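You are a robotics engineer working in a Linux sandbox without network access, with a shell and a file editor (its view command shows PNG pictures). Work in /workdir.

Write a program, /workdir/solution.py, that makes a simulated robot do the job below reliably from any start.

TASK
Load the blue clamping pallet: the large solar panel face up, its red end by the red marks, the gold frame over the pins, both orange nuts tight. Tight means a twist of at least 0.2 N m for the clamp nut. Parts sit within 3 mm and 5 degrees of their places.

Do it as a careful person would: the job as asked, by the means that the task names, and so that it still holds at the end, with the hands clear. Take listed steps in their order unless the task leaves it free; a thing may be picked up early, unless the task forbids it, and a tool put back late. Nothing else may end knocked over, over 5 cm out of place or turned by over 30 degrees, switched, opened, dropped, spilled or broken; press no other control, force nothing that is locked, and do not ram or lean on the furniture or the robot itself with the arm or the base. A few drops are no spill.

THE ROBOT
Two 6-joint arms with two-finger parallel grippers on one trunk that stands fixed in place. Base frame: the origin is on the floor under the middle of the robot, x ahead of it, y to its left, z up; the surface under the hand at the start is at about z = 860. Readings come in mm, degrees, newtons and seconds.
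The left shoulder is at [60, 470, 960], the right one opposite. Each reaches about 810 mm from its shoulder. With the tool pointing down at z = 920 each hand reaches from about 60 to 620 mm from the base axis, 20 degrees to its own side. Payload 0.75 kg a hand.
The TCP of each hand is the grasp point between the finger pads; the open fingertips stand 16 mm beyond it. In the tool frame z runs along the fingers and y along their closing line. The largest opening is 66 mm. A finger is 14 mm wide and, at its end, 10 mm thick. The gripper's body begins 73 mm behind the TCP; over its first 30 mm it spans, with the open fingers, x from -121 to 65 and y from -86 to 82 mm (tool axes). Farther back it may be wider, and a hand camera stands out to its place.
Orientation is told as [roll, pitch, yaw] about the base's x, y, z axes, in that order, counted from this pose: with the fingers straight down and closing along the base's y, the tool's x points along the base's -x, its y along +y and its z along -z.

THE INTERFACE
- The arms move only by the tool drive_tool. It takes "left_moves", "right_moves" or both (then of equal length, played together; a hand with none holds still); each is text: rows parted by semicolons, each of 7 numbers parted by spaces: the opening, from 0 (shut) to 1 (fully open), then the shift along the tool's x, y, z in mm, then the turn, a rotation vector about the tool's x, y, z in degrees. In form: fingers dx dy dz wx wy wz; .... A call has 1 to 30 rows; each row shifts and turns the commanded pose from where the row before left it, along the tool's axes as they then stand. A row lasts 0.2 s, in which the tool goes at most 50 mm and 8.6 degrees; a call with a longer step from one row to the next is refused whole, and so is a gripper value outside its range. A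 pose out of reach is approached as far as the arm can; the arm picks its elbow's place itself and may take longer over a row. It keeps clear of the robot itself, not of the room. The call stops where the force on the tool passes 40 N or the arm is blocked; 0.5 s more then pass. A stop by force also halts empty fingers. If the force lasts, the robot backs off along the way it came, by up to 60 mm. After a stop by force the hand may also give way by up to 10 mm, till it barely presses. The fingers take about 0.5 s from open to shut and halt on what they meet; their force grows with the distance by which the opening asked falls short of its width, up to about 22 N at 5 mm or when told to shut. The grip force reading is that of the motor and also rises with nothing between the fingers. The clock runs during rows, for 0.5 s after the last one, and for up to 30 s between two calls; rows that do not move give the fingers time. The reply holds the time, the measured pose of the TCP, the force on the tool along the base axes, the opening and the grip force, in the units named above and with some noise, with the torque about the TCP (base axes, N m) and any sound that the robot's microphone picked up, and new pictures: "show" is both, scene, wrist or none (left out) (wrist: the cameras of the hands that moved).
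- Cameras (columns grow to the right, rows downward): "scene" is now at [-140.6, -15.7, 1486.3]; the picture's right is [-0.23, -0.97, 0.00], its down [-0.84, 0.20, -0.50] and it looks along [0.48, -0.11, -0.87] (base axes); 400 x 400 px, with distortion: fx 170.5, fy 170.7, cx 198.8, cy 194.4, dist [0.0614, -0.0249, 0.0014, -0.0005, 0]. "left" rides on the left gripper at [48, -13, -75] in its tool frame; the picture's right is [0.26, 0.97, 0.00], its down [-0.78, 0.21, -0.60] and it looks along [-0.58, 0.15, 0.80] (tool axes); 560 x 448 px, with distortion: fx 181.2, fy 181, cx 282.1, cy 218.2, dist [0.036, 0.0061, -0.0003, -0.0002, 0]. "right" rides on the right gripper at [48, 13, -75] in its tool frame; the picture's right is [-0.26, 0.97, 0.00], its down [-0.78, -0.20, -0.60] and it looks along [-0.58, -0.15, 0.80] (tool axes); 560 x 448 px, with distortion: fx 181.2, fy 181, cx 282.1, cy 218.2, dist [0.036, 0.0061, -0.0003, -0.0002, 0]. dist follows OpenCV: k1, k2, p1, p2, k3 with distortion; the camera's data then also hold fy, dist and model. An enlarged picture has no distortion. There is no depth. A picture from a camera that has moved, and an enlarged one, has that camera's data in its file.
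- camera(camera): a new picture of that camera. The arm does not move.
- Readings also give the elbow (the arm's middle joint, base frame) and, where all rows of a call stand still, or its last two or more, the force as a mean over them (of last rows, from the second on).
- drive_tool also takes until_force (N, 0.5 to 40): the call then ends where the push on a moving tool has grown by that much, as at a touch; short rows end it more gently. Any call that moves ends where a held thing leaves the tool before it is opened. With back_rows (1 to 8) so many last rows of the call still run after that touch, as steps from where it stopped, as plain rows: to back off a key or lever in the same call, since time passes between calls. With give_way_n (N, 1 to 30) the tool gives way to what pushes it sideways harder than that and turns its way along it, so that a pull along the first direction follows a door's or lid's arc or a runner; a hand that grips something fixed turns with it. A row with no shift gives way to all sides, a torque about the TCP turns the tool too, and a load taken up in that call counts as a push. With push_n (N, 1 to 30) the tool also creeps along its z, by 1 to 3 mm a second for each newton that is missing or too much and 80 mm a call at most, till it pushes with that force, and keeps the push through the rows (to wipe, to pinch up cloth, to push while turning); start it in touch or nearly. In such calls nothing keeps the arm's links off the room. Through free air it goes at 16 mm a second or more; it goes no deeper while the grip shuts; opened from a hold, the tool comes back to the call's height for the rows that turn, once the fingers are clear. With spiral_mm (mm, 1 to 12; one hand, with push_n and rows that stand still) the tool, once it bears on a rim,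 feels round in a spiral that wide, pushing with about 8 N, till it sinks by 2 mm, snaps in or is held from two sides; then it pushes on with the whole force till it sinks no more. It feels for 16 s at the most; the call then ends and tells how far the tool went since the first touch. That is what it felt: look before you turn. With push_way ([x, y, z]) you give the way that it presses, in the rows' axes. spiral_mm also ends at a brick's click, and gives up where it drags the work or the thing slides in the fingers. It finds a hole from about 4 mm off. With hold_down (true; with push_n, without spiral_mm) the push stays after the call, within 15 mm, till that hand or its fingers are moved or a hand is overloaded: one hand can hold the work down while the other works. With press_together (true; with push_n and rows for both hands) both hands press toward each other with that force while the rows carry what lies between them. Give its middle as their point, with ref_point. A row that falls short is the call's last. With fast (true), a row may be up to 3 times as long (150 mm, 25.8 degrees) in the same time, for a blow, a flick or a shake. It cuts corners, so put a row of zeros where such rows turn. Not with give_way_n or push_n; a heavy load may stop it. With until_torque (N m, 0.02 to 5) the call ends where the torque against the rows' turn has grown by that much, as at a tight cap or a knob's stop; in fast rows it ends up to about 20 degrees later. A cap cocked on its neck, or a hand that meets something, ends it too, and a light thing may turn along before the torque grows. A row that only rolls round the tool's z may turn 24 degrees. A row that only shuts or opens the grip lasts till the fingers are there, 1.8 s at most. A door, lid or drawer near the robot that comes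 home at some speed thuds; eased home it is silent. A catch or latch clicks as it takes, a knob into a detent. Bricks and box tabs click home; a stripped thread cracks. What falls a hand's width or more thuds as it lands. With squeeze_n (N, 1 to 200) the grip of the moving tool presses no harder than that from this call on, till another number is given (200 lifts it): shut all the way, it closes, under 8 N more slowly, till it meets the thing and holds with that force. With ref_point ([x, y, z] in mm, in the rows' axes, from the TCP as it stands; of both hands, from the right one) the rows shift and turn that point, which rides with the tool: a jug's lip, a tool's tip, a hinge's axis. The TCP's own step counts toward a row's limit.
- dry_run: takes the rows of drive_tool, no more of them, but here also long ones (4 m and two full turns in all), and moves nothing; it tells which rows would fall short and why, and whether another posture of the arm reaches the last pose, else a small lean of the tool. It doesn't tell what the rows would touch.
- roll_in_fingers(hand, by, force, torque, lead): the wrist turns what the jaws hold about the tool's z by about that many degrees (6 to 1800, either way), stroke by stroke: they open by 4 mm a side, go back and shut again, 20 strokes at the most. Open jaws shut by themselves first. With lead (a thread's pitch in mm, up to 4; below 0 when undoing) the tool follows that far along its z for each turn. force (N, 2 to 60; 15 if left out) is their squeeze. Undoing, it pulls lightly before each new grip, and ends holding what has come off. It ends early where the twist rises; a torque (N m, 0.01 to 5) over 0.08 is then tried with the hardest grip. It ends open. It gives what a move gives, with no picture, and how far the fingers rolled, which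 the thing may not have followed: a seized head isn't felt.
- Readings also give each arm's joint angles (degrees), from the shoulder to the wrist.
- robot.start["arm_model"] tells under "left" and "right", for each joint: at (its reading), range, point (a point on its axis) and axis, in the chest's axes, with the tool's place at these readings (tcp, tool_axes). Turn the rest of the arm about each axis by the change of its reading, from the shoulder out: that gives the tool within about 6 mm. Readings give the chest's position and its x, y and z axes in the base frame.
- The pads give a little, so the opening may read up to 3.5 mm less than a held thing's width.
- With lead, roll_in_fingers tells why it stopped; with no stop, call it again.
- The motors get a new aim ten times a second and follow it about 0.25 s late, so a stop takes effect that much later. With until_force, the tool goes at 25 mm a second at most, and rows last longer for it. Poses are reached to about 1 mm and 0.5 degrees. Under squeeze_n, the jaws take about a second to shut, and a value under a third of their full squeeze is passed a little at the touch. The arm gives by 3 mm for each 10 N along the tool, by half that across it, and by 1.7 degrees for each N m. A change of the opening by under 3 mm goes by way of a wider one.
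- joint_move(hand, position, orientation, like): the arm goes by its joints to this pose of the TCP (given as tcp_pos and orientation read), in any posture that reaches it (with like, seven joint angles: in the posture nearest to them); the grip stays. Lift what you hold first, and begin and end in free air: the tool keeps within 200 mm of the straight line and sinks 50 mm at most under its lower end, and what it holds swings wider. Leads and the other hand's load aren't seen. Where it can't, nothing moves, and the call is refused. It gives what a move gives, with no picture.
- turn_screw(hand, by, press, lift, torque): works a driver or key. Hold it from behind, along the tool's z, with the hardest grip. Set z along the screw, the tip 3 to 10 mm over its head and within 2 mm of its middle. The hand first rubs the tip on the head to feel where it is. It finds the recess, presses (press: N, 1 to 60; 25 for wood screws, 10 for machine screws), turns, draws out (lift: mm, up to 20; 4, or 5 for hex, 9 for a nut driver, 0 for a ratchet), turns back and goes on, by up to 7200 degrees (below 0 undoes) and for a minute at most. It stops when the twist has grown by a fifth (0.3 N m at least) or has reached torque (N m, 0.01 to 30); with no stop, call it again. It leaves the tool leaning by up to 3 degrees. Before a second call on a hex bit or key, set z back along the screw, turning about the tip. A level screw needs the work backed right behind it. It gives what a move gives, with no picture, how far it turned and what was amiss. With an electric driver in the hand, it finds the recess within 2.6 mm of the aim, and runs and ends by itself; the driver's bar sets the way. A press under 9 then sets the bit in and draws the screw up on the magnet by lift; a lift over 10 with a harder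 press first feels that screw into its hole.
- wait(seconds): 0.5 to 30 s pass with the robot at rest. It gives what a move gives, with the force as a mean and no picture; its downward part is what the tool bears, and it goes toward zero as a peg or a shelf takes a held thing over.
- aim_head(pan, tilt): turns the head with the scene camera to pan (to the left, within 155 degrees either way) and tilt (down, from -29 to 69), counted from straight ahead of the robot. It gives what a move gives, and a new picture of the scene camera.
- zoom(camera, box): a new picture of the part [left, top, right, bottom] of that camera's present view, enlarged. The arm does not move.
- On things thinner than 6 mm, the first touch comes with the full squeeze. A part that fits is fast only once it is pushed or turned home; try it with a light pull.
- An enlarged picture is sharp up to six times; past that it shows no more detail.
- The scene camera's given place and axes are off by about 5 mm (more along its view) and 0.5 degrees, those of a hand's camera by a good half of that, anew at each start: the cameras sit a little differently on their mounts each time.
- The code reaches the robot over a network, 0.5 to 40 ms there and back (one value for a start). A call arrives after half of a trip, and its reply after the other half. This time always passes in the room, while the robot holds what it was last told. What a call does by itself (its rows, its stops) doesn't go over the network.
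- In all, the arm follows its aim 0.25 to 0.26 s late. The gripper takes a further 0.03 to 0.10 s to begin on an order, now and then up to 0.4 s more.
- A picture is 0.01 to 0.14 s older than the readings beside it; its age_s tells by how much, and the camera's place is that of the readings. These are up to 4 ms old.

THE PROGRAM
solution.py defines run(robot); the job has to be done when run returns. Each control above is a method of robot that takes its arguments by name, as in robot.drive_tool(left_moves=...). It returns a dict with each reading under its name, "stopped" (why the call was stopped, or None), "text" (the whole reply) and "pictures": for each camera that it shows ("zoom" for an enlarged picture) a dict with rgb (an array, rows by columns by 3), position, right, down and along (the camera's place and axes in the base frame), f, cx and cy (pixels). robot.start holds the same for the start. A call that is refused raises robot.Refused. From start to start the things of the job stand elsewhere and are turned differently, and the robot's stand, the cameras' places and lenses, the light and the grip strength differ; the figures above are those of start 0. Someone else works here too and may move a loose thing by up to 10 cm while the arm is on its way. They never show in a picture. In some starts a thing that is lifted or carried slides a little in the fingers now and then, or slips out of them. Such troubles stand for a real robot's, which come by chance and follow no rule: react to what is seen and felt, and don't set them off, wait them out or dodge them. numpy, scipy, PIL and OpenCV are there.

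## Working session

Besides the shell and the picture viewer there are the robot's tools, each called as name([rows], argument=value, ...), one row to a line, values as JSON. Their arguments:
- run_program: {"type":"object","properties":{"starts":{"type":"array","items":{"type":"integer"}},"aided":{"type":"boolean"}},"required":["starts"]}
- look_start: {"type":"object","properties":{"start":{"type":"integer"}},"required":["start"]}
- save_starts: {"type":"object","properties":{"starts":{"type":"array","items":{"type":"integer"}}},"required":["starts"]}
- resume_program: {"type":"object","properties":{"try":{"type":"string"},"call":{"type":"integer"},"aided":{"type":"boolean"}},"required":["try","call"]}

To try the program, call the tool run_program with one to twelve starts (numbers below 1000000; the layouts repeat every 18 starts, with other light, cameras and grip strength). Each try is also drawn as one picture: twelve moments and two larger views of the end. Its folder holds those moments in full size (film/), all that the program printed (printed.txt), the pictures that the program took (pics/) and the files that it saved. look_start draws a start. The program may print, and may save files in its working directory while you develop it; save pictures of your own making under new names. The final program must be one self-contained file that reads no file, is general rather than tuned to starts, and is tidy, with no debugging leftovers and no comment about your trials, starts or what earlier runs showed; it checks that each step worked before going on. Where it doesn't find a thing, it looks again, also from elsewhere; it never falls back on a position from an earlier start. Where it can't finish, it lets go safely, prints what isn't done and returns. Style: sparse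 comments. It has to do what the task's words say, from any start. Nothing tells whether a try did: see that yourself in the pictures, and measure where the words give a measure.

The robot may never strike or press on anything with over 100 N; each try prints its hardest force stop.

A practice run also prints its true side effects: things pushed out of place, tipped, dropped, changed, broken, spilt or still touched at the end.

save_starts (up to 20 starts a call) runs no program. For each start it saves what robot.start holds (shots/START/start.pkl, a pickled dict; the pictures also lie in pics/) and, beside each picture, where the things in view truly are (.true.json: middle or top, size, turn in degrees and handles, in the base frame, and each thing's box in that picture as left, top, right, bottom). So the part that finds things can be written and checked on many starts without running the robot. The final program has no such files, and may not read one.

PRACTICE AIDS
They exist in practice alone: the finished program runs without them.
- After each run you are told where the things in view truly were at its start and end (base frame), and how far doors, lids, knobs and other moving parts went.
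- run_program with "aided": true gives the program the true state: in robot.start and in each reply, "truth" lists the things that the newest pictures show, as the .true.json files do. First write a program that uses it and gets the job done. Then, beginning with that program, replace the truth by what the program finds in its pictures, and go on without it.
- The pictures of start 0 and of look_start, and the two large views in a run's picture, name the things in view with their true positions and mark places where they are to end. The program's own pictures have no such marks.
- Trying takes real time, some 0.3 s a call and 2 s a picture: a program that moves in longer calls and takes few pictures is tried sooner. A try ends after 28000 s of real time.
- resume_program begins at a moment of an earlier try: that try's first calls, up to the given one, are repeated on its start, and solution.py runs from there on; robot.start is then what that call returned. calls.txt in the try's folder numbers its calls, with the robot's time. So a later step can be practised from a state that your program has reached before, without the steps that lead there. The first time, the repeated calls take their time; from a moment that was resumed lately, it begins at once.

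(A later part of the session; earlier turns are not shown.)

run_program(starts=[154,155,156,157,158,159,160,161,162,163,164,165])

```text
start 154: the program ran to its end; ended at 861 s after 760 calls; force stops 0; side effects: none; picture: runs/059_start154/film.png
truly, at the start (base frame, mm): clamping pallet middle [418.0, 18.0, 878.0], turned -40.0 degrees; large solar panel middle [527.0, -206.0, 861.0], turned 85.0 degrees; clamp frame middle [450.0, 203.0, 864.0], turned 1.0 degrees; clamp nut middle [400.0, 368.0, 867.0], turned -64.0 degrees; clamp nut middle [335.0, 314.0, 867.0], turned 50.0 degrees; ribbed parts board middle [410.0, -160.0, 867.0], turned -90.0 degrees; belt switch middle [625.0, 255.0, 924.0], turned to 50.0 degrees (shut 0.0, open 100.0); stopper switch middle [625.0, 200.0, 924.0], turned to 0.0 degrees (shut 0.0, open 90.0); clamp switch middle [625.0, 145.0, 924.0], turned to 0.0 degrees (shut 0.0, open 90.0); emergency stop button middle [625.0, -30.0, 939.0], slid to 0.0 (shut 0.0, open 8.0); reset button middle [625.0, 90.0, 917.0], slid to -0.0 (shut 0.0, open 4.0); wiping sponge middle [600.0, -122.0, 871.0]; main switch middle [625.0, 35.0, 923.0], turned to 90.0 degrees (shut 0.0, open 90.0); ink pad middle [603.0, -200.0, 865.0], turned -90.0 degrees; rubber stamp middle [605.0, -262.0, 890.0], turned -2.0 degrees
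truly, at the end (base frame, mm): clamping pallet middle [430.0, 43.0, 878.0], turned -42.0 degrees; large solar panel middle [430.0, 43.0, 879.0], turned -42.0 degrees; clamp frame middle [430.0, 42.0, 885.0], turned -42.0 degrees; clamp nut middle [385.0, 83.0, 896.0], turned -162.0 degrees; clamp nut middle [476.0, 2.0, 896.0], turned 107.0 degrees; ribbed parts board middle [410.0, -160.0, 867.0], turned -90.0 degrees; rubber stamp middle [605.0, -262.0, 890.0], turned -2.0 degrees; belt switch middle [625.0, 255.0, 924.0], turned to 50.0 degrees (shut 0.0, open 100.0); ink pad middle [603.0, -200.0, 865.0], turned -90.0 degrees
truly, parts that move: belt switch turns from 0 (shut) to 100 (open) degrees: 50 at the start, 50 to 50 on the way, 50 at the end; stopper switch turns from 0 (shut) to 90 (open) degrees: 0 at the start, 0 to 0 on the way, 0 at the end; clamp switch turns from 0 (shut) to 90 (open) degrees: 0 at the start, 0 to 0 on the way, 0 at the end; emergency stop button slides from 0 (shut) to 8 (open) mm: 0 at the start, 0 to 0 on the way, 0 at the end; reset button slides from 0 (shut) to 4 (open) mm: -0 at the start, -0 to -0 on the way, -0 at the end; main switch turns from 0 (shut) to 90 (open) degrees: 90 at the start, 90 to 90 on the way, 90 at the end; test button slides from 0 (shut) to 4 (open) mm: -0 at the start, -0 to -0 on the way, -0 at the end; supplies cupboard door turns from 0 (shut) to 110 (open) degrees: 0 at the start, 0 to 0 on the way, 0 at the end
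The pallet is loaded and both nuts are tight.

start 155: the program ran to its end; ended at 764 s after 679 calls; force stops 0; side effects: none; picture: runs/059_start155/film.png
truly, at the start (base frame, mm): clamping pallet middle [377.0, 45.0, 878.0], turned -86.0 degrees; large solar panel middle [382.0, -181.0, 865.0], turned 126.0 degrees; clamp frame middle [397.0, 193.0, 864.0], turned -4.0 degrees; clamp nut middle [343.0, 325.0, 867.0], turned 64.0 degrees; clamp nut middle [396.0, 259.0, 867.0], turned -177.0 degrees; ribbed parts board middle [454.0, -143.0, 867.0], turned -88.0 degrees; emergency stop button middle [625.0, -30.0, 939.0], slid to 0.0 (shut 0.0, open 8.0); main switch middle [625.0, 35.0, 923.0], turned to 90.0 degrees (shut 0.0, open 90.0); wiping sponge middle [600.0, -122.0, 871.0]; reset button middle [625.0, 90.0, 917.0], slid to -0.0 (shut 0.0, open 4.0); belt switch middle [625.0, 255.0, 924.0], turned to 50.0 degrees (shut 0.0, open 100.0); stopper switch middle [625.0, 200.0, 924.0], turned to 0.0 degrees (shut 0.0, open 90.0); clamp switch middle [625.0, 145.0, 924.0], turned to 0.0 degrees (shut 0.0, open 90.0); ink pad middle [603.0, -200.0, 865.0], turned -90.0 degrees; rubber stamp middle [605.0, -262.0, 890.0], turned -2.0 degrees
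truly, at the end (base frame, mm): clamping pallet middle [347.0, 49.0, 878.0], turned -91.0 degrees; large solar panel middle [347.0, 49.0, 879.0], turned -91.0 degrees; clamp frame middle [347.0, 49.0, 885.0], turned -91.0 degrees; clamp nut middle [348.0, 110.0, 896.0], turned 52.0 degrees; clamp nut middle [347.0, -12.0, 896.0], turned -31.0 degrees; ribbed parts board middle [451.0, -145.0, 867.0], turned -87.0 degrees; rubber stamp middle [605.0, -262.0, 890.0], turned -2.0 degrees; belt switch middle [625.0, 255.0, 924.0], turned to 50.0 degrees (shut 0.0, open 100.0); stopper switch middle [625.0, 200.0, 924.0], turned to 0.0 degrees (shut 0.0, open 90.0); ink pad middle [603.0, -200.0, 865.0], turned -90.0 degrees
truly, parts that move: emergency stop button slides from 0 (shut) to 8 (open) mm: 0 at the start, 0 to 0 on the way, 0 at the end; main switch turns from 0 (shut) to 90 (open) degrees: 90 at the start, 90 to 90 on the way, 90 at the end; reset button slides from 0 (shut) to 4 (open) mm: -0 at the start, -0 to -0 on the way, -0 at the end; belt switch turns from 0 (shut) to 100 (open) degrees: 50 at the start, 50 to 50 on the way, 50 at the end; stopper switch turns from 0 (shut) to 90 (open) degrees: 0 at the start, 0 to 0 on the way, 0 at the end; clamp switch turns from 0 (shut) to 90 (open) degrees: 0 at the start, 0 to 0 on the way, 0 at the end; test button slides from 0 (shut) to 4 (open) mm: -0 at the start, -0 to -0 on the way, -0 at the end; supplies cupboard door turns from 0 (shut) to 110 (open) degrees: 0 at the start, 0 to 0 on the way, 0 at the end
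The pallet is loaded and both nuts are tight.

start 156: the program ran to its end; ended at 764 s after 681 calls; force stops 0; side effects: none; picture: runs/059_start156/film.png
truly, at the start (base frame, mm): clamping pallet middle [407.0, 51.0, 878.0], turned -176.0 degrees; large solar panel middle [281.0, -129.0, 864.0], turned -149.0 degrees; clamp frame middle [417.0, 184.0, 864.0], turned 149.0 degrees; clamp nut middle [294.0, 137.0, 867.0], turned -153.0 degrees; clamp nut middle [304.0, 218.0, 867.0], turned 65.0 degrees; ribbed parts board middle [362.0, -121.0, 867.0], turned -84.0 degrees; stopper switch middle [575.0, 250.0, 924.0], turned to 0.0 degrees (shut 0.0, open 90.0); belt switch middle [575.0, 305.0, 924.0], turned to 50.0 degrees (shut 0.0, open 100.0); clamp switch middle [575.0, 195.0, 924.0], turned to 0.0 degrees (shut 0.0, open 90.0); reset button middle [575.0, 140.0, 917.0], slid to -0.0 (shut 0.0, open 4.0); emergency stop button middle [575.0, 20.0, 939.0], slid to 0.0 (shut 0.0, open 8.0); wiping sponge middle [550.0, -72.0, 871.0]; main switch middle [575.0, 85.0, 923.0], turned to 90.0 degrees (shut 0.0, open 90.0); ink pad middle [553.0, -150.0, 865.0], turned -90.0 degrees; rubber stamp middle [555.0, -212.0, 890.0], turned -2.0 degrees
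truly, at the end (base frame, mm): clamping pallet middle [404.0, 50.0, 878.0], turned -180.0 degrees; large solar panel middle [404.0, 49.0, 879.0], turned -179.0 degrees; clamp frame middle [404.0, 50.0, 885.0], turned -179.0 degrees; clamp nut middle [343.0, 49.0, 896.0], turned 177.0 degrees; clamp nut middle [465.0, 50.0, 896.0], turned 158.0 degrees; belt switch middle [575.0, 305.0, 924.0], turned to 50.0 degrees (shut 0.0, open 100.0); stopper switch middle [575.0, 250.0, 924.0], turned to 0.0 degrees (shut 0.0, open 90.0); ribbed parts board middle [362.0, -121.0, 867.0], turned -84.0 degrees; rubber stamp middle [555.0, -212.0, 890.0], turned -2.0 degrees; clamp switch middle [575.0, 195.0, 924.0], turned to 0.0 degrees (shut 0.0, open 90.0); ink pad middle [553.0, -150.0, 865.0], turned -90.0 degrees; reset button middle [575.0, 140.0, 917.0], slid to -0.0 (shut 0.0, open 4.0)
truly, parts that move: stopper switch turns from 0 (shut) to 90 (open) degrees: 0 at the start, 0 to 0 on the way, 0 at the end; belt switch turns from 0 (shut) to 100 (open) degrees: 50 at the start, 50 to 50 on the way, 50 at the end; clamp switch turns from 0 (shut) to 90 (open) degrees: 0 at the start, 0 to 0 on the way, 0 at the end; reset button slides from 0 (shut) to 4 (open) mm: -0 at the start, -0 to -0 on the way, -0 at the end; emergency stop button slides from 0 (shut) to 8 (open) mm: 0 at the start, 0 to 0 on the way, 0 at the end; main switch turns from 0 (shut) to 90 (open) degrees: 90 at the start, 90 to 90 on the way, 90 at the end; test button slides from 0 (shut) to 4 (open) mm: -0 at the start, -0 to -0 on the way, -0 at the end; supplies cupboard door turns from 0 (shut) to 110 (open) degrees: 0 at the start, 0 to 0 on the way, 0 at the end
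The pallet is loaded and both nuts are tight.

start 157: the program ran to its end; ended at 831 s after 709 calls; force stops 0; side effects: none; picture: runs/059_start157/film.png
truly, at the start (base frame, mm): clamping pallet middle [373.0, -23.0, 878.0], turned -39.0 degrees; large solar panel middle [379.0, -253.0, 875.0], turned -50.0 degrees; clamp frame middle [369.0, 163.0, 864.0], turned 166.0 degrees; clamp nut middle [354.0, 253.0, 867.0], turned -78.0 degrees; clamp nut middle [446.0, 257.0, 867.0], turned -7.0 degrees; belt switch middle [575.0, 205.0, 924.0], turned to 50.0 degrees (shut 0.0, open 100.0); stopper switch middle [575.0, 150.0, 924.0], turned to 0.0 degrees (shut 0.0, open 90.0); ribbed parts board middle [394.0, -236.0, 867.0], turned -85.0 degrees; clamp switch middle [575.0, 95.0, 924.0], turned to 0.0 degrees (shut 0.0, open 90.0); emergency stop button middle [575.0, -80.0, 939.0], slid to 0.0 (shut 0.0, open 8.0); reset button middle [575.0, 40.0, 917.0], slid to -0.0 (shut 0.0, open 4.0); main switch middle [575.0, -15.0, 923.0], turned to 90.0 degrees (shut 0.0, open 90.0); wiping sponge middle [550.0, -172.0, 871.0]; ink pad middle [553.0, -250.0, 865.0], turned -90.0 degrees; rubber stamp middle [555.0, -312.0, 890.0], turned -2.0 degrees
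truly, at the end (base frame, mm): clamping pallet middle [368.0, -10.0, 878.0], turned -42.0 degrees; large solar panel middle [368.0, -9.0, 879.0], turned -42.0 degrees; clamp frame middle [368.0, -9.0, 885.0], turned -42.0 degrees; clamp nut middle [414.0, -50.0, 896.0], turned -15.0 degrees; clamp nut middle [323.0, 31.0, 896.0], turned 53.0 degrees; ribbed parts board middle [394.0, -236.0, 867.0], turned -85.0 degrees; rubber stamp middle [555.0, -312.0, 890.0], turned -2.0 degrees; ink pad middle [553.0, -250.0, 865.0], turned -90.0 degrees; belt switch middle [575.0, 205.0, 924.0], turned to 50.0 degrees (shut 0.0, open 100.0); wiping sponge middle [550.0, -172.0, 871.0]; stopper switch middle [575.0, 150.0, 924.0], turned to 0.0 degrees (shut 0.0, open 90.0)
truly, parts that move: belt switch turns from 0 (shut) to 100 (open) degrees: 50 at the start, 50 to 50 on the way, 50 at the end; stopper switch turns from 0 (shut) to 90 (open) degrees: 0 at the start, 0 to 0 on the way, 0 at the end; clamp switch turns from 0 (shut) to 90 (open) degrees: 0 at the start, 0 to 0 on the way, 0 at the end; emergency stop button slides from 0 (shut) to 8 (open) mm: 0 at the start, 0 to 0 on the way, 0 at the end; reset button slides from 0 (shut) to 4 (open) mm: -0 at the start, -0 to -0 on the way, -0 at the end; main switch turns from 0 (shut) to 90 (open) degrees: 90 at the start, 90 to 90 on the way, 90 at the end; test button slides from 0 (shut) to 4 (open) mm: -0 at the start, -0 to -0 on the way, -0 at the end
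The pallet is loaded and both nuts are tight.

start 158: the program ran to its end; ended at 830 s after 739 calls; force stops 0; side effects: none; picture: runs/059_start158/film.png
truly, at the start (base frame, mm): clamping pallet middle [389.0, 36.0, 878.0], turned 106.0 degrees; large solar panel middle [399.0, -192.0, 864.0], turned -99.0 degrees; clamp frame middle [356.0, 230.0, 864.0], turned -130.0 degrees; clamp nut middle [454.0, 384.0, 867.0], turned 73.0 degrees; clamp nut middle [466.0, 239.0, 867.0], turned -75.0 degrees; ribbed parts board middle [325.0, -190.0, 867.0], turned -83.0 degrees; belt switch middle [575.0, 255.0, 924.0], turned to 50.0 degrees (shut 0.0, open 100.0); emergency stop button middle [575.0, -30.0, 939.0], slid to 0.0 (shut 0.0, open 8.0); stopper switch middle [575.0, 200.0, 924.0], turned to 0.0 degrees (shut 0.0, open 90.0); main switch middle [575.0, 35.0, 923.0], turned to 90.0 degrees (shut 0.0, open 90.0); wiping sponge middle [550.0, -122.0, 871.0]; clamp switch middle [575.0, 145.0, 924.0], turned to 0.0 degrees (shut 0.0, open 90.0); reset button middle [575.0, 90.0, 917.0], slid to -0.0 (shut 0.0, open 4.0); ink pad middle [553.0, -200.0, 865.0], turned -90.0 degrees; rubber stamp middle [555.0, -262.0, 890.0], turned -2.0 degrees
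truly, at the end (base frame, mm): clamping pallet middle [373.0, 33.0, 878.0], turned 106.0 degrees; large solar panel middle [373.0, 33.0, 879.0], turned 106.0 degrees; clamp frame middle [373.0, 32.0, 885.0], turned 106.0 degrees; clamp nut middle [389.0, -26.0, 896.0], turned -49.0 degrees; clamp nut middle [356.0, 92.0, 896.0], turned 123.0 degrees; ribbed parts board middle [325.0, -190.0, 867.0], turned -83.0 degrees; belt switch middle [575.0, 255.0, 924.0], turned to 50.0 degrees (shut 0.0, open 100.0); rubber stamp middle [555.0, -262.0, 890.0], turned -2.0 degrees; stopper switch middle [575.0, 200.0, 924.0], turned to 0.0 degrees (shut 0.0, open 90.0); ink pad middle [553.0, -200.0, 865.0], turned -90.0 degrees; clamp switch middle [575.0, 145.0, 924.0], turned to 0.0 degrees (shut 0.0, open 90.0)
truly, parts that move: belt switch turns from 0 (shut) to 100 (open) degrees: 50 at the start, 50 to 50 on the way, 50 at the end; emergency stop button slides from 0 (shut) to 8 (open) mm: 0 at the start, 0 to 0 on the way, 0 at the end; stopper switch turns from 0 (shut) to 90 (open) degrees: 0 at the start, 0 to 0 on the way, 0 at the end; main switch turns from 0 (shut) to 90 (open) degrees: 90 at the start, 90 to 90 on the way, 90 at the end; clamp switch turns from 0 (shut) to 90 (open) degrees: 0 at the start, 0 to 0 on the way, 0 at the end; reset button slides from 0 (shut) to 4 (open) mm: -0 at the start, -0 to -0 on the way, -0 at the end; test button slides from 0 (shut) to 4 (open) mm: -0 at the start, -0 to -0 on the way, -0 at the end; dross drawer slides from 0 (shut) to 42 (open) mm: 0 at the start, 0 to 0 on the way, 0 at the end
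The pallet is loaded and both nuts are tight.

start 159: the program ran to its end; ended at 921 s after 782 calls; force stops 0; side effects: none; picture: runs/059_start159/film.png
truly, at the start (base frame, mm): clamping pallet middle [401.0, -69.0, 878.0], turned 64.0 degrees; large solar panel middle [340.0, -281.0, 866.0], turned 65.0 degrees; clamp frame middle [386.0, 103.0, 864.0], turned 14.0 degrees; clamp nut middle [265.0, 230.0, 867.0], turned 162.0 degrees; clamp nut middle [455.0, 251.0, 867.0], turned 51.0 degrees; ribbed parts board middle [393.0, -299.0, 867.0], turned -114.0 degrees; emergency stop button middle [575.0, -130.0, 939.0], slid to 0.0 (shut 0.0, open 8.0); main switch middle [575.0, -65.0, 923.0], turned to 90.0 degrees (shut 0.0, open 90.0); belt switch middle [575.0, 155.0, 924.0], turned to 50.0 degrees (shut 0.0, open 100.0); reset button middle [575.0, -10.0, 917.0], slid to -0.0 (shut 0.0, open 4.0); stopper switch middle [575.0, 100.0, 924.0], turned to 0.0 degrees (shut 0.0, open 90.0); clamp switch middle [575.0, 45.0, 924.0], turned to 0.0 degrees (shut 0.0, open 90.0); wiping sponge middle [550.0, -222.0, 871.0]; ink pad middle [553.0, -300.0, 865.0], turned -90.0 degrees; rubber stamp middle [555.0, -362.0, 890.0], turned -2.0 degrees
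truly, at the end (base frame, mm): clamping pallet middle [401.0, -72.0, 878.0], turned 61.0 degrees; large solar panel middle [401.0, -72.0, 879.0], turned 61.0 degrees; clamp frame middle [401.0, -71.0, 885.0], turned 61.0 degrees; clamp nut middle [431.0, -18.0, 896.0], turned 163.0 degrees; clamp nut middle [371.0, -125.0, 896.0], turned -156.0 degrees; ribbed parts board middle [393.0, -298.0, 867.0], turned -114.0 degrees; rubber stamp middle [555.0, -362.0, 890.0], turned -2.0 degrees; ink pad middle [553.0, -300.0, 865.0], turned -90.0 degrees; wiping sponge middle [550.0, -222.0, 871.0]; belt switch middle [575.0, 155.0, 924.0], turned to 50.0 degrees (shut 0.0, open 100.0); emergency stop button middle [575.0, -130.0, 939.0], slid to 0.0 (shut 0.0, open 8.0)
truly, parts that move: emergency stop button slides from 0 (shut) to 8 (open) mm: 0 at the start, 0 to 0 on the way, 0 at the end; main switch turns from 0 (shut) to 90 (open) degrees: 90 at the start, 90 to 90 on the way, 90 at the end; belt switch turns from 0 (shut) to 100 (open) degrees: 50 at the start, 50 to 50 on the way, 50 at the end; reset button slides from 0 (shut) to 4 (open) mm: -0 at the start, -0 to -0 on the way, -0 at the end; stopper switch turns from 0 (shut) to 90 (open) degrees: 0 at the start, 0 to 0 on the way, 0 at the end; clamp switch turns from 0 (shut) to 90 (open) degrees: 0 at the start, 0 to 0 on the way, 0 at the end; supplies cupboard door turns from 0 (shut) to 110 (open) degrees: 0 at the start, 0 to 0 on the way, 0 at the end; test button slides from 0 (shut) to 4 (open) mm: -0 at the start, -0 to -0 on the way, -0 at the end
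The pallet is loaded and both nuts are tight.

start 160: the program ran to its end; ended at 764 s after 702 calls; force stops 0; side effects: none; picture: runs/059_start160/film.png
truly, at the start (base frame, mm): clamping pallet middle [376.0, 121.0, 878.0], turned -148.0 degrees; large solar panel middle [400.0, -38.0, 869.0], turned -92.0 degrees; clamp frame middle [351.0, 278.0, 864.0], turned 160.0 degrees; clamp nut middle [372.0, 414.0, 867.0], turned 83.0 degrees; clamp nut middle [475.0, 316.0, 867.0], turned -120.0 degrees; rubber stamp middle [555.0, -212.0, 890.0], turned -2.0 degrees; belt switch middle [575.0, 305.0, 924.0], turned to 50.0 degrees (shut 0.0, open 100.0); stopper switch middle [575.0, 250.0, 924.0], turned to 0.0 degrees (shut 0.0, open 90.0); ink pad middle [553.0, -150.0, 865.0], turned -90.0 degrees; clamp switch middle [575.0, 195.0, 924.0], turned to 0.0 degrees (shut 0.0, open 90.0); ribbed parts board middle [363.0, -96.0, 867.0], turned -59.0 degrees; pass bin middle [680.0, -165.0, 877.0], turned -90.0 degrees
truly, at the end (base frame, mm): clamping pallet middle [360.0, 124.0, 878.0], turned -151.0 degrees; large solar panel middle [360.0, 123.0, 879.0], turned -150.0 degrees; clamp frame middle [360.0, 123.0, 885.0], turned -150.0 degrees; clamp nut middle [413.0, 154.0, 896.0], turned 22.0 degrees; clamp nut middle [307.0, 94.0, 896.0], turned 44.0 degrees; belt switch middle [575.0, 305.0, 924.0], turned to 50.0 degrees (shut 0.0, open 100.0); stopper switch middle [575.0, 250.0, 924.0], turned to 0.0 degrees (shut 0.0, open 90.0); rubber stamp middle [555.0, -212.0, 890.0], turned -2.0 degrees; clamp switch middle [575.0, 195.0, 924.0], turned to 0.0 degrees (shut 0.0, open 90.0); ribbed parts board middle [363.0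, -96.0, 867.0], turned -59.0 degrees; ink pad middle [553.0, -150.0, 865.0], turned -90.0 degrees
truly, parts that move: belt switch turns from 0 (shut) to 100 (open) degrees: 50 at the start, 50 to 50 on the way, 50 at the end; stopper switch turns from 0 (shut) to 90 (open) degrees: 0 at the start, 0 to 0 on the way, 0 at the end; clamp switch turns from 0 (shut) to 90 (open) degrees: 0 at the start, 0 to 0 on the way, 0 at the end; reset button slides from 0 (shut) to 4 (open) mm: -0 at the start, -0 to -0 on the way, -0 at the end; emergency stop button slides from 0 (shut) to 8 (open) mm: 0 at the start, 0 to 0 on the way, 0 at the end; main switch turns from 0 (shut) to 90 (open) degrees: 90 at the start, 90 to 90 on the way, 90 at the end; test button slides from 0 (shut) to 4 (open) mm: -0 at the start, -0 to -0 on the way, -0 at the end
The pallet is loaded and both nuts are tight.

start 161: the program ran to its end; ended at 1137 s after 994 calls; force stops 0; side effects: none; picture: runs/059_start161/film.png
truly, at the start (base frame, mm): clamping pallet middle [426.0, 0.0, 878.0], turned -89.0 degrees; large solar panel middle [510.0, -144.0, 861.0], turned 102.0 degrees; clamp frame middle [411.0, 193.0, 864.0], turned -93.0 degrees; clamp nut middle [398.0, 346.0, 867.0], turned 97.0 degrees; clamp nut middle [480.0, 262.0, 867.0], turned 179.0 degrees; belt switch middle [625.0, 205.0, 924.0], turned to 50.0 degrees (shut 0.0, open 100.0); ribbed parts board middle [410.0, -210.0, 867.0], turned -90.0 degrees; stopper switch middle [625.0, 150.0, 924.0], turned to 0.0 degrees (shut 0.0, open 90.0); clamp switch middle [625.0, 95.0, 924.0], turned to 0.0 degrees (shut 0.0, open 90.0); reset button middle [625.0, 40.0, 917.0], slid to -0.0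 (shut 0.0, open 4.0); emergency stop button middle [625.0, -80.0, 939.0], slid to 0.0 (shut 0.0, open 8.0); main switch middle [625.0, -15.0, 923.0], turned to 90.0 degrees (shut 0.0, open 90.0); wiping sponge middle [600.0, -172.0, 871.0]; ink pad middle [603.0, -250.0, 865.0], turned -90.0 degrees
truly, at the end (base frame, mm): clamping pallet middle [423.0, 3.0, 878.0], turned -91.0 degrees; large solar panel middle [423.0, 3.0, 879.0], turned -91.0 degrees; clamp frame middle [423.0, 3.0, 885.0], turned -90.0 degrees; clamp nut middle [424.0, 64.0, 896.0], turned 171.0 degrees; clamp nut middle [422.0, -58.0, 896.0], turned 40.0 degrees; ribbed parts board middle [410.0, -210.0, 867.0], turned -90.0 degrees; rubber stamp middle [605.0, -312.0, 890.0], turned -2.0 degrees; ink pad middle [603.0, -250.0, 865.0], turned -90.0 degrees; belt switch middle [625.0, 205.0, 924.0], turned to 50.0 degrees (shut 0.0, open 100.0)
truly, parts that move: belt switch turns from 0 (shut) to 100 (open) degrees: 50 at the start, 50 to 50 on the way, 50 at the end; stopper switch turns from 0 (shut) to 90 (open) degrees: 0 at the start, 0 to 0 on the way, 0 at the end; clamp switch turns from 0 (shut) to 90 (open) degrees: 0 at the start, 0 to 0 on the way, 0 at the end; reset button slides from 0 (shut) to 4 (open) mm: -0 at the start, -0 to -0 on the way, -0 at the end; emergency stop button slides from 0 (shut) to 8 (open) mm: 0 at the start, 0 to 0 on the way, 0 at the end; main switch turns from 0 (shut) to 90 (open) degrees: 90 at the start, 90 to 90 on the way, 90 at the end; supplies cupboard door turns from 0 (shut) to 110 (open) degrees: 0 at the start, 0 to 0 on the way, 0 at the end; test button slides from 0 (shut) to 4 (open) mm: -0 at the start, -0 to -0 on the way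, -0 at the end
The pallet is loaded and both nuts are tight.

start 162: the program ran to its end; ended at 876 s after 781 calls; force stops 0; side effects: none; picture: runs/059_start162/film.png
truly, at the start (base frame, mm): clamping pallet middle [358.0, -75.0, 878.0], turned 7.0 degrees; large solar panel middle [311.0, -206.0, 875.0], turned -82.0 degrees; clamp frame middle [420.0, 52.0, 864.0], turned -8.0 degrees; clamp nut middle [450.0, 145.0, 867.0], turned 6.0 degrees; clamp nut middle [434.0, 196.0, 867.0], turned -55.0 degrees; ribbed parts board middle [338.0, -259.0, 867.0], turned -92.0 degrees; emergency stop button middle [575.0, -130.0, 939.0], slid to 0.0 (shut 0.0, open 8.0); stopper switch middle [575.0, 100.0, 924.0], turned to 0.0 degrees (shut 0.0, open 90.0); main switch middle [575.0, -65.0, 923.0], turned to 90.0 degrees (shut 0.0, open 90.0); clamp switch middle [575.0, 45.0, 924.0], turned to 0.0 degrees (shut 0.0, open 90.0); belt switch middle [575.0, 155.0, 924.0], turned to 50.0 degrees (shut 0.0, open 100.0); reset button middle [575.0, -10.0, 917.0], slid to -0.0 (shut 0.0, open 4.0); wiping sponge middle [550.0, -222.0, 871.0]; ink pad middle [553.0, -300.0, 865.0], turned -90.0 degrees; rubber stamp middle [555.0, -362.0, 890.0], turned -2.0 degrees
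truly, at the end (base frame, mm): clamping pallet middle [357.0, -69.0, 878.0], turned -3.0 degrees; large solar panel middle [357.0, -69.0, 879.0], turned -3.0 degrees; clamp frame middle [357.0, -68.0, 885.0], turned -3.0 degrees; clamp nut middle [418.0, -72.0, 896.0], turned 58.0 degrees; clamp nut middle [296.0, -65.0, 896.0], turned 62.0 degrees; ribbed parts board middle [338.0, -259.0, 867.0], turned -92.0 degrees; rubber stamp middle [555.0, -362.0, 890.0], turned -2.0 degrees; ink pad middle [553.0, -300.0, 865.0], turned -90.0 degrees; wiping sponge middle [550.0, -222.0, 871.0]; belt switch middle [575.0, 155.0, 924.0], turned to 50.0 degrees (shut 0.0, open 100.0); emergency stop button middle [575.0, -130.0, 939.0], slid to 0.0 (shut 0.0, open 8.0); pass bin middle [680.0, -315.0, 877.0], turned -90.0 degrees
truly, parts that move: emergency stop button slides from 0 (shut) to 8 (open) mm: 0 at the start, 0 to 0 on the way, 0 at the end; stopper switch turns from 0 (shut) to 90 (open) degrees: 0 at the start, 0 to 0 on the way, 0 at the end; main switch turns from 0 (shut) to 90 (open) degrees: 90 at the start, 90 to 90 on the way, 90 at the end; clamp switch turns from 0 (shut) to 90 (open) degrees: 0 at the start, 0 to 0 on the way, 0 at the end; belt switch turns from 0 (shut) to 100 (open) degrees: 50 at the start, 50 to 50 on the way, 50 at the end; reset button slides from 0 (shut) to 4 (open) mm: -0 at the start, -0 to -0 on the way, -0 at the end; supplies cupboard door turns from 0 (shut) to 110 (open) degrees: 0 at the start, 0 to 0 on the way, 0 at the end; test button slides from 0 (shut) to 4 (open) mm: -0 at the start, -0 to -0 on the way, -0 at the end
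The pallet is loaded and both nuts are tight.

start 163: the program ran to its end; ended at 940 s after 813 calls; force stops 0; side effects: none; picture: runs/059_start163/film.png
truly, at the start (base frame, mm): clamping pallet middle [426.0, 39.0, 878.0], turned -78.0 degrees; large solar panel middle [403.0, -198.0, 872.0], turned 76.0 degrees; clamp frame middle [551.0, 50.0, 864.0], turned 79.0 degrees; clamp nut middle [447.0, 208.0, 867.0], turned -37.0 degrees; clamp nut middle [573.0, 273.0, 867.0], turned -64.0 degrees; ribbed parts board middle [453.0, -185.0, 867.0], turned -116.0 degrees; stopper switch middle [675.0, 200.0, 924.0], turned to 0.0 degrees (shut 0.0, open 90.0); clamp switch middle [675.0, 145.0, 924.0], turned to 0.0 degrees (shut 0.0, open 90.0); belt switch middle [675.0, 255.0, 924.0], turned to 50.0 degrees (shut 0.0, open 100.0); reset button middle [675.0, 90.0, 917.0], slid to -0.0 (shut 0.0, open 4.0); emergency stop button middle [675.0, -30.0, 939.0], slid to 0.0 (shut 0.0, open 8.0); wiping sponge middle [650.0, -122.0, 871.0]; main switch middle [675.0, 35.0, 923.0], turned to 90.0 degrees (shut 0.0, open 90.0); ink pad middle [653.0, -200.0, 865.0], turned -90.0 degrees
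truly, at the end (base frame, mm): clamping pallet middle [428.0, 38.0, 878.0], turned -76.0 degrees; large solar panel middle [428.0, 37.0, 879.0], turned -76.0 degrees; clamp frame middle [428.0, 38.0, 885.0], turned -76.0 degrees; clamp nut middle [442.0, -21.0, 896.0], turned -137.0 degrees; clamp nut middle [413.0, 97.0, 896.0], turned 123.0 degrees; ribbed parts board middle [453.0, -185.0, 867.0], turned -116.0 degrees; rubber stamp middle [655.0, -262.0, 890.0], turned -2.0 degrees; belt switch middle [675.0, 255.0, 924.0], turned to 50.0 degrees (shut 0.0, open 100.0)
truly, parts that move: stopper switch turns from 0 (shut) to 90 (open) degrees: 0 at the start, 0 to 0 on the way, 0 at the end; clamp switch turns from 0 (shut) to 90 (open) degrees: 0 at the start, 0 to 0 on the way, 0 at the end; belt switch turns from 0 (shut) to 100 (open) degrees: 50 at the start, 50 to 50 on the way, 50 at the end; reset button slides from 0 (shut) to 4 (open) mm: -0 at the start, -0 to -0 on the way, -0 at the end; emergency stop button slides from 0 (shut) to 8 (open) mm: 0 at the start, 0 to 0 on the way, 0 at the end; main switch turns from 0 (shut) to 90 (open) degrees: 90 at the start, 90 to 90 on the way, 90 at the end; supplies cupboard door turns from 0 (shut) to 110 (open) degrees: 0 at the start, 0 to 0 on the way, 0 at the end; test button slides from 0 (shut) to 4 (open) mm: -0 at the start, -0 to -0 on the way, -0 at the end
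The pallet is loaded and both nuts are tight.

start 164: the program ran to its end; ended at 1005 s after 903 calls; force stops 0; side effects: none; picture: runs/059_start164/film.png
truly, at the start (base frame, mm): clamping pallet middle [501.0, 54.0, 878.0], turned 81.0 degrees; large solar panel middle [494.0, -188.0, 864.0], turned 20.0 degrees; clamp frame middle [350.0, 107.0, 864.0], turned 71.0 degrees; clamp nut middle [343.0, 241.0, 867.0], turned 117.0 degrees; clamp nut middle [410.0, 249.0, 867.0], turned -102.0 degrees; ribbed parts board middle [407.0, -215.0, 867.0], turned -83.0 degrees; emergency stop button middle [625.0, -30.0, 939.0], slid to 0.0 (shut 0.0, open 8.0); main switch middle [625.0, 35.0, 923.0], turned to 90.0 degrees (shut 0.0, open 90.0); wiping sponge middle [600.0, -122.0, 871.0]; reset button middle [625.0, 90.0, 917.0], slid to -0.0 (shut 0.0, open 4.0); stopper switch middle [625.0, 200.0, 924.0], turned to 0.0 degrees (shut 0.0, open 90.0); belt switch middle [625.0, 255.0, 924.0], turned to 50.0 degrees (shut 0.0, open 100.0); ink pad middle [603.0, -200.0, 865.0], turned -90.0 degrees; clamp switch middle [625.0, 145.0, 924.0], turned to 0.0 degrees (shut 0.0, open 90.0); rubber stamp middle [605.0, -262.0, 890.0], turned -2.0 degrees
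truly, at the end (base frame, mm): clamping pallet middle [504.0, 64.0, 878.0], turned 93.0 degrees; large solar panel middle [505.0, 64.0, 879.0], turned 93.0 degrees; clamp frame middle [504.0, 64.0, 885.0], turned 93.0 degrees; clamp nut middle [507.0, 3.0, 896.0], turned -145.0 degrees; clamp nut middle [502.0, 125.0, 896.0], turned -61.0 degrees; ribbed parts board middle [407.0, -215.0, 867.0], turned -83.0 degrees; belt switch middle [625.0, 255.0, 924.0], turned to 50.0 degrees (shut 0.0, open 100.0); rubber stamp middle [605.0, -262.0, 890.0], turned -2.0 degrees; stopper switch middle [625.0, 200.0, 924.0], turned to 0.0 degrees (shut 0.0, open 90.0); ink pad middle [603.0, -200.0, 865.0], turned -90.0 degrees
truly, parts that move: emergency stop button slides from 0 (shut) to 8 (open) mm: 0 at the start, 0 to 0 on the way, 0 at the end; main switch turns from 0 (shut) to 90 (open) degrees: 90 at the start, 90 to 90 on the way, 90 at the end; reset button slides from 0 (shut) to 4 (open) mm: -0 at the start, -0 to -0 on the way, -0 at the end; stopper switch turns from 0 (shut) to 90 (open) degrees: 0 at the start, 0 to 0 on the way, 0 at the end; belt switch turns from 0 (shut) to 100 (open) degrees: 50 at the start, 50 to 50 on the way, 50 at the end; clamp switch turns from 0 (shut) to 90 (open) degrees: 0 at the start, 0 to 0 on the way, 0 at the end; supplies cupboard door turns from 0 (shut) to 110 (open) degrees: 0 at the start, 0 to 0 on the way, 0 at the end; test button slides from 0 (shut) to 4 (open) mm: -0 at the start, -0 to -0 on the way, -0 at the end
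The pallet is loaded and both nuts are tight.

start 165: the program ran to its end; ended at 5733 s after 3604 calls; force stops 1, the hardest at 40 N; side effects: none; picture: runs/059_start165/film.png
truly, at the start (base frame, mm): clamping pallet middle [373.0, -69.0, 878.0], turned 17.0 degrees; large solar panel middle [308.0, -323.0, 875.0], turned 61.0 degrees; clamp frame middle [411.0, 69.0, 864.0], turned -11.0 degrees; clamp nut middle [395.0, 197.0, 867.0], turned 176.0 degrees; clamp nut middle [461.0, 155.0, 867.0], turned -3.0 degrees; ribbed parts board middle [331.0, -283.0, 867.0], turned -92.0 degrees; emergency stop button middle [575.0, -130.0, 939.0], slid to 0.0 (shut 0.0, open 8.0); main switch middle [575.0, -65.0, 923.0], turned to 90.0 degrees (shut 0.0, open 90.0); stopper switch middle [575.0, 100.0, 924.0], turned to 0.0 degrees (shut 0.0, open 90.0); belt switch middle [575.0, 155.0, 924.0], turned to 50.0 degrees (shut 0.0, open 100.0); clamp switch middle [575.0, 45.0, 924.0], turned to 0.0 degrees (shut 0.0, open 90.0); reset button middle [575.0, -10.0, 917.0], slid to -0.0 (shut 0.0, open 4.0); wiping sponge middle [550.0, -222.0, 871.0]; ink pad middle [553.0, -300.0, 865.0], turned -90.0 degrees; rubber stamp middle [555.0, -362.0, 890.0], turned -2.0 degrees
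truly, at the end (base frame, mm): clamping pallet middle [373.0, -63.0, 878.0], turned 13.0 degrees; large solar panel middle [313.0, -206.0, 866.0], turned 72.0 degrees; clamp frame middle [411.0, 69.0, 864.0], turned -11.0 degrees; clamp nut middle [395.0, 197.0, 867.0], turned 176.0 degrees; clamp nut middle [461.0, 155.0, 867.0], turned -3.0 degrees; rubber stamp middle [555.0, -362.0, 890.0], turned -2.0 degrees; ribbed parts board middle [263.0, -187.0, 867.0], turned -108.0 degrees; ink pad middle [553.0, -300.0, 865.0], turned -90.0 degrees; wiping sponge middle [550.0, -222.0, 871.0]; belt switch middle [575.0, 155.0, 924.0], turned to 50.0 degrees (shut 0.0, open 100.0); emergency stop button middle [575.0, -130.0, 939.0], slid to 0.0 (shut 0.0, open 8.0); pass bin middle [680.0, -315.0, 877.0], turned -90.0 degrees
truly, parts that move: emergency stop button slides from 0 (shut) to 8 (open) mm: 0 at the start, 0 to 0 on the way, 0 at the end; main switch turns from 0 (shut) to 90 (open) degrees: 90 at the start, 90 to 90 on the way, 90 at the end; stopper switch turns from 0 (shut) to 90 (open) degrees: 0 at the start, 0 to 0 on the way, 0 at the end; belt switch turns from 0 (shut) to 100 (open) degrees: 50 at the start, 50 to 50 on the way, 50 at the end; clamp switch turns from 0 (shut) to 90 (open) degrees: 0 at the start, 0 to 0 on the way, 0 at the end; reset button slides from 0 (shut) to 4 (open) mm: -0 at the start, -0 to -0 on the way, -0 at the end
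Not done: panel, frame, nut, nut. Last trouble: the right arm was stopped: stopped in row 1 (right hand): the force on the tool passed its limit at 40 N (the readings are from after the stop); the commanded pose is now the measured one.
```

```bash
cd /workdir; ls runs/059_start165 | head; ls runs/059_start165/pics | wc -l; head -c 2500 runs/059_start165/calls.txt; cat lg.sh sh2.py
```

```text
calls.txt
film
film.png
pics
printed.txt
solution.py
1422
1 0.8 s joint_move
2 1.6 s joint_move
3 5.2 s drive_tool
4 5.3 s zoom
5 9.7 s drive_tool
6 9.7 s zoom
7 11.7 s aim_head
8 11.8 s zoom
9 11.8 s zoom
10 11.9 s zoom
11 21.6 s drive_tool
12 21.7 s zoom
13 22.6 s zoom
14 24.8 s drive_tool
15 24.8 s zoom
16 25.9 s zoom
17 29.3 s drive_tool
18 29.4 s zoom
19 32.4 s zoom
20 32.7 s zoom
21 35.0 s drive_tool
22 35.1 s zoom
23 36.6 s drive_tool
24 37.3 s drive_tool
25 38.0 s drive_tool
26 38.8 s drive_tool
27 39.5 s drive_tool
28 39.5 s zoom
29 40.6 s drive_tool
30 41.4 s drive_tool
31 42.1 s drive_tool
32 42.1 s zoom
33 43.1 s drive_tool
34 43.9 s drive_tool
35 44.6 s drive_tool
36 45.3 s drive_tool
37 46.1 s drive_tool
38 46.8 s drive_tool
39 47.5 s drive_tool
40 48.9 s drive_tool
41 48.9 s zoom
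42 50.9 s drive_tool
43 50.9 s zoom
44 53.1 s drive_tool
45 53.8 s drive_tool
46 55.1 s drive_tool
47 55.9 s drive_tool
48 58.4 s drive_tool
49 59.5 s aim_head
50 59.5 s zoom
51 59.6 s zoom
52 59.6 s zoom
53 69.9 s drive_tool
54 69.9 s zoom
55 71.0 s zoom
56 74.0 s drive_tool
57 74.0 s zoom
58 77.4 s zoom
59 77.7 s zoom
60 109.2 s drive_tool
61 109.2 s zoom
62 111.3 s drive_tool
63 112.0 s drive_tool
64 112.9 s drive_tool
65 113.7 s drive_tool
66 114.4 s drive_tool
67 115.2 s drive_tool
68 115.9 s drive_tool
69 116.6 s drive_tool
70 117.4 s drive_tool
71 118.1 s drive_tool
72 118.8 s drive_tool
73 119.6 s drive_tool
74 120.3 s drive_tool
75 121.0 s drive_tool
76 121.8 s drive_tool
77 122.5 s drive_tool
78 123.2 s drive_tool
79 124.0 s drive_tool
80 124.7 s drive_tool
81 125.5 s drive_tool
82 126.2 s drive_tool
83 126.9 s drive_tool
84 127.7 s drive_tool
85 128.4 s drive_tool
86 129.1 s drive_tool
87 129.8 s drive_tool
88 130.6 s drive_tool
89 131.3 s drive_tool
90 132.1 s drive_tool
91 132.8 s drive_tool
92 133.5 s drive_tool
93 134.3 s drive_tool
94 135.0 s drive_tool
95 135.7 s drive_tool
96 136.5 s drive_tool
97 137.2 s drive_tool
98 137.9 s drive_tool
99 138.7 s drive_tool
100 140.0 s drive_tool
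101 143.0 s drive_tool
102 144.0 s aim_head
103 144.0 s zoom
104 144.1 s zoom
105 144.1 s zoom
106 154.0 s drive_tool
107 154.0 s zoom
108 155.2 s zoom
109 158.3 s drive_tool
110 158.3 s zoom
111 161.0 s zoom
112 161.3 s zoom
113 193.0 s drive_tool
114 193.1 s zoom
115 194.9 s drive_tool
116 195.7 s drive_tool
117 196.8 s drive_tool
118 197.7 s drive_tool
119 198.5 s drive_tool
120 199.2 s drive_tool
121 199.9 s drive_tool
122 200.7 s drive_tool
123 201.4 s drive_tool
124 202.2 s drive_tool
125 202.9 s drive_tool
126 203.6 s dr#!/bin/bash
# lg.sh RUN [from to] : the log without fits; with a range, in full
d=$(ls -d /workdir/runs/$1* | head -1)
if [ -z "$2" ]; then grep -v "seek\|  fit\|twist\|regrip\|  down\|  shut\|  held\|camera" $d/log.txt | cut -c1-170
else awk -v a=$2 -v b=$3 '{n=substr($1,2)+0; if(n>=a&&n<=b) print}' $d/log.txt | sed 's/array//g; s/  */ /g' | cut -c1-190; fi
# sh2.py run:idx ... : stored views with their fits
exec(open('/workdir/dv.py').read())
ims=[]
for a in sys.argv[1:]:
    run,k=a.split(':');v=oneview(run,int(k))
    im=up(draw(v,[(eval(n),T,h) for n,T,h in v.d['fits']]));cv2.putText(im,a,(5,20),0,.7,(0,0,255),2);ims.append(im)
mont(ims,'/workdir/tmp/a.png',min(3,len(ims)) if len(ims)!=4 else 2)
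```

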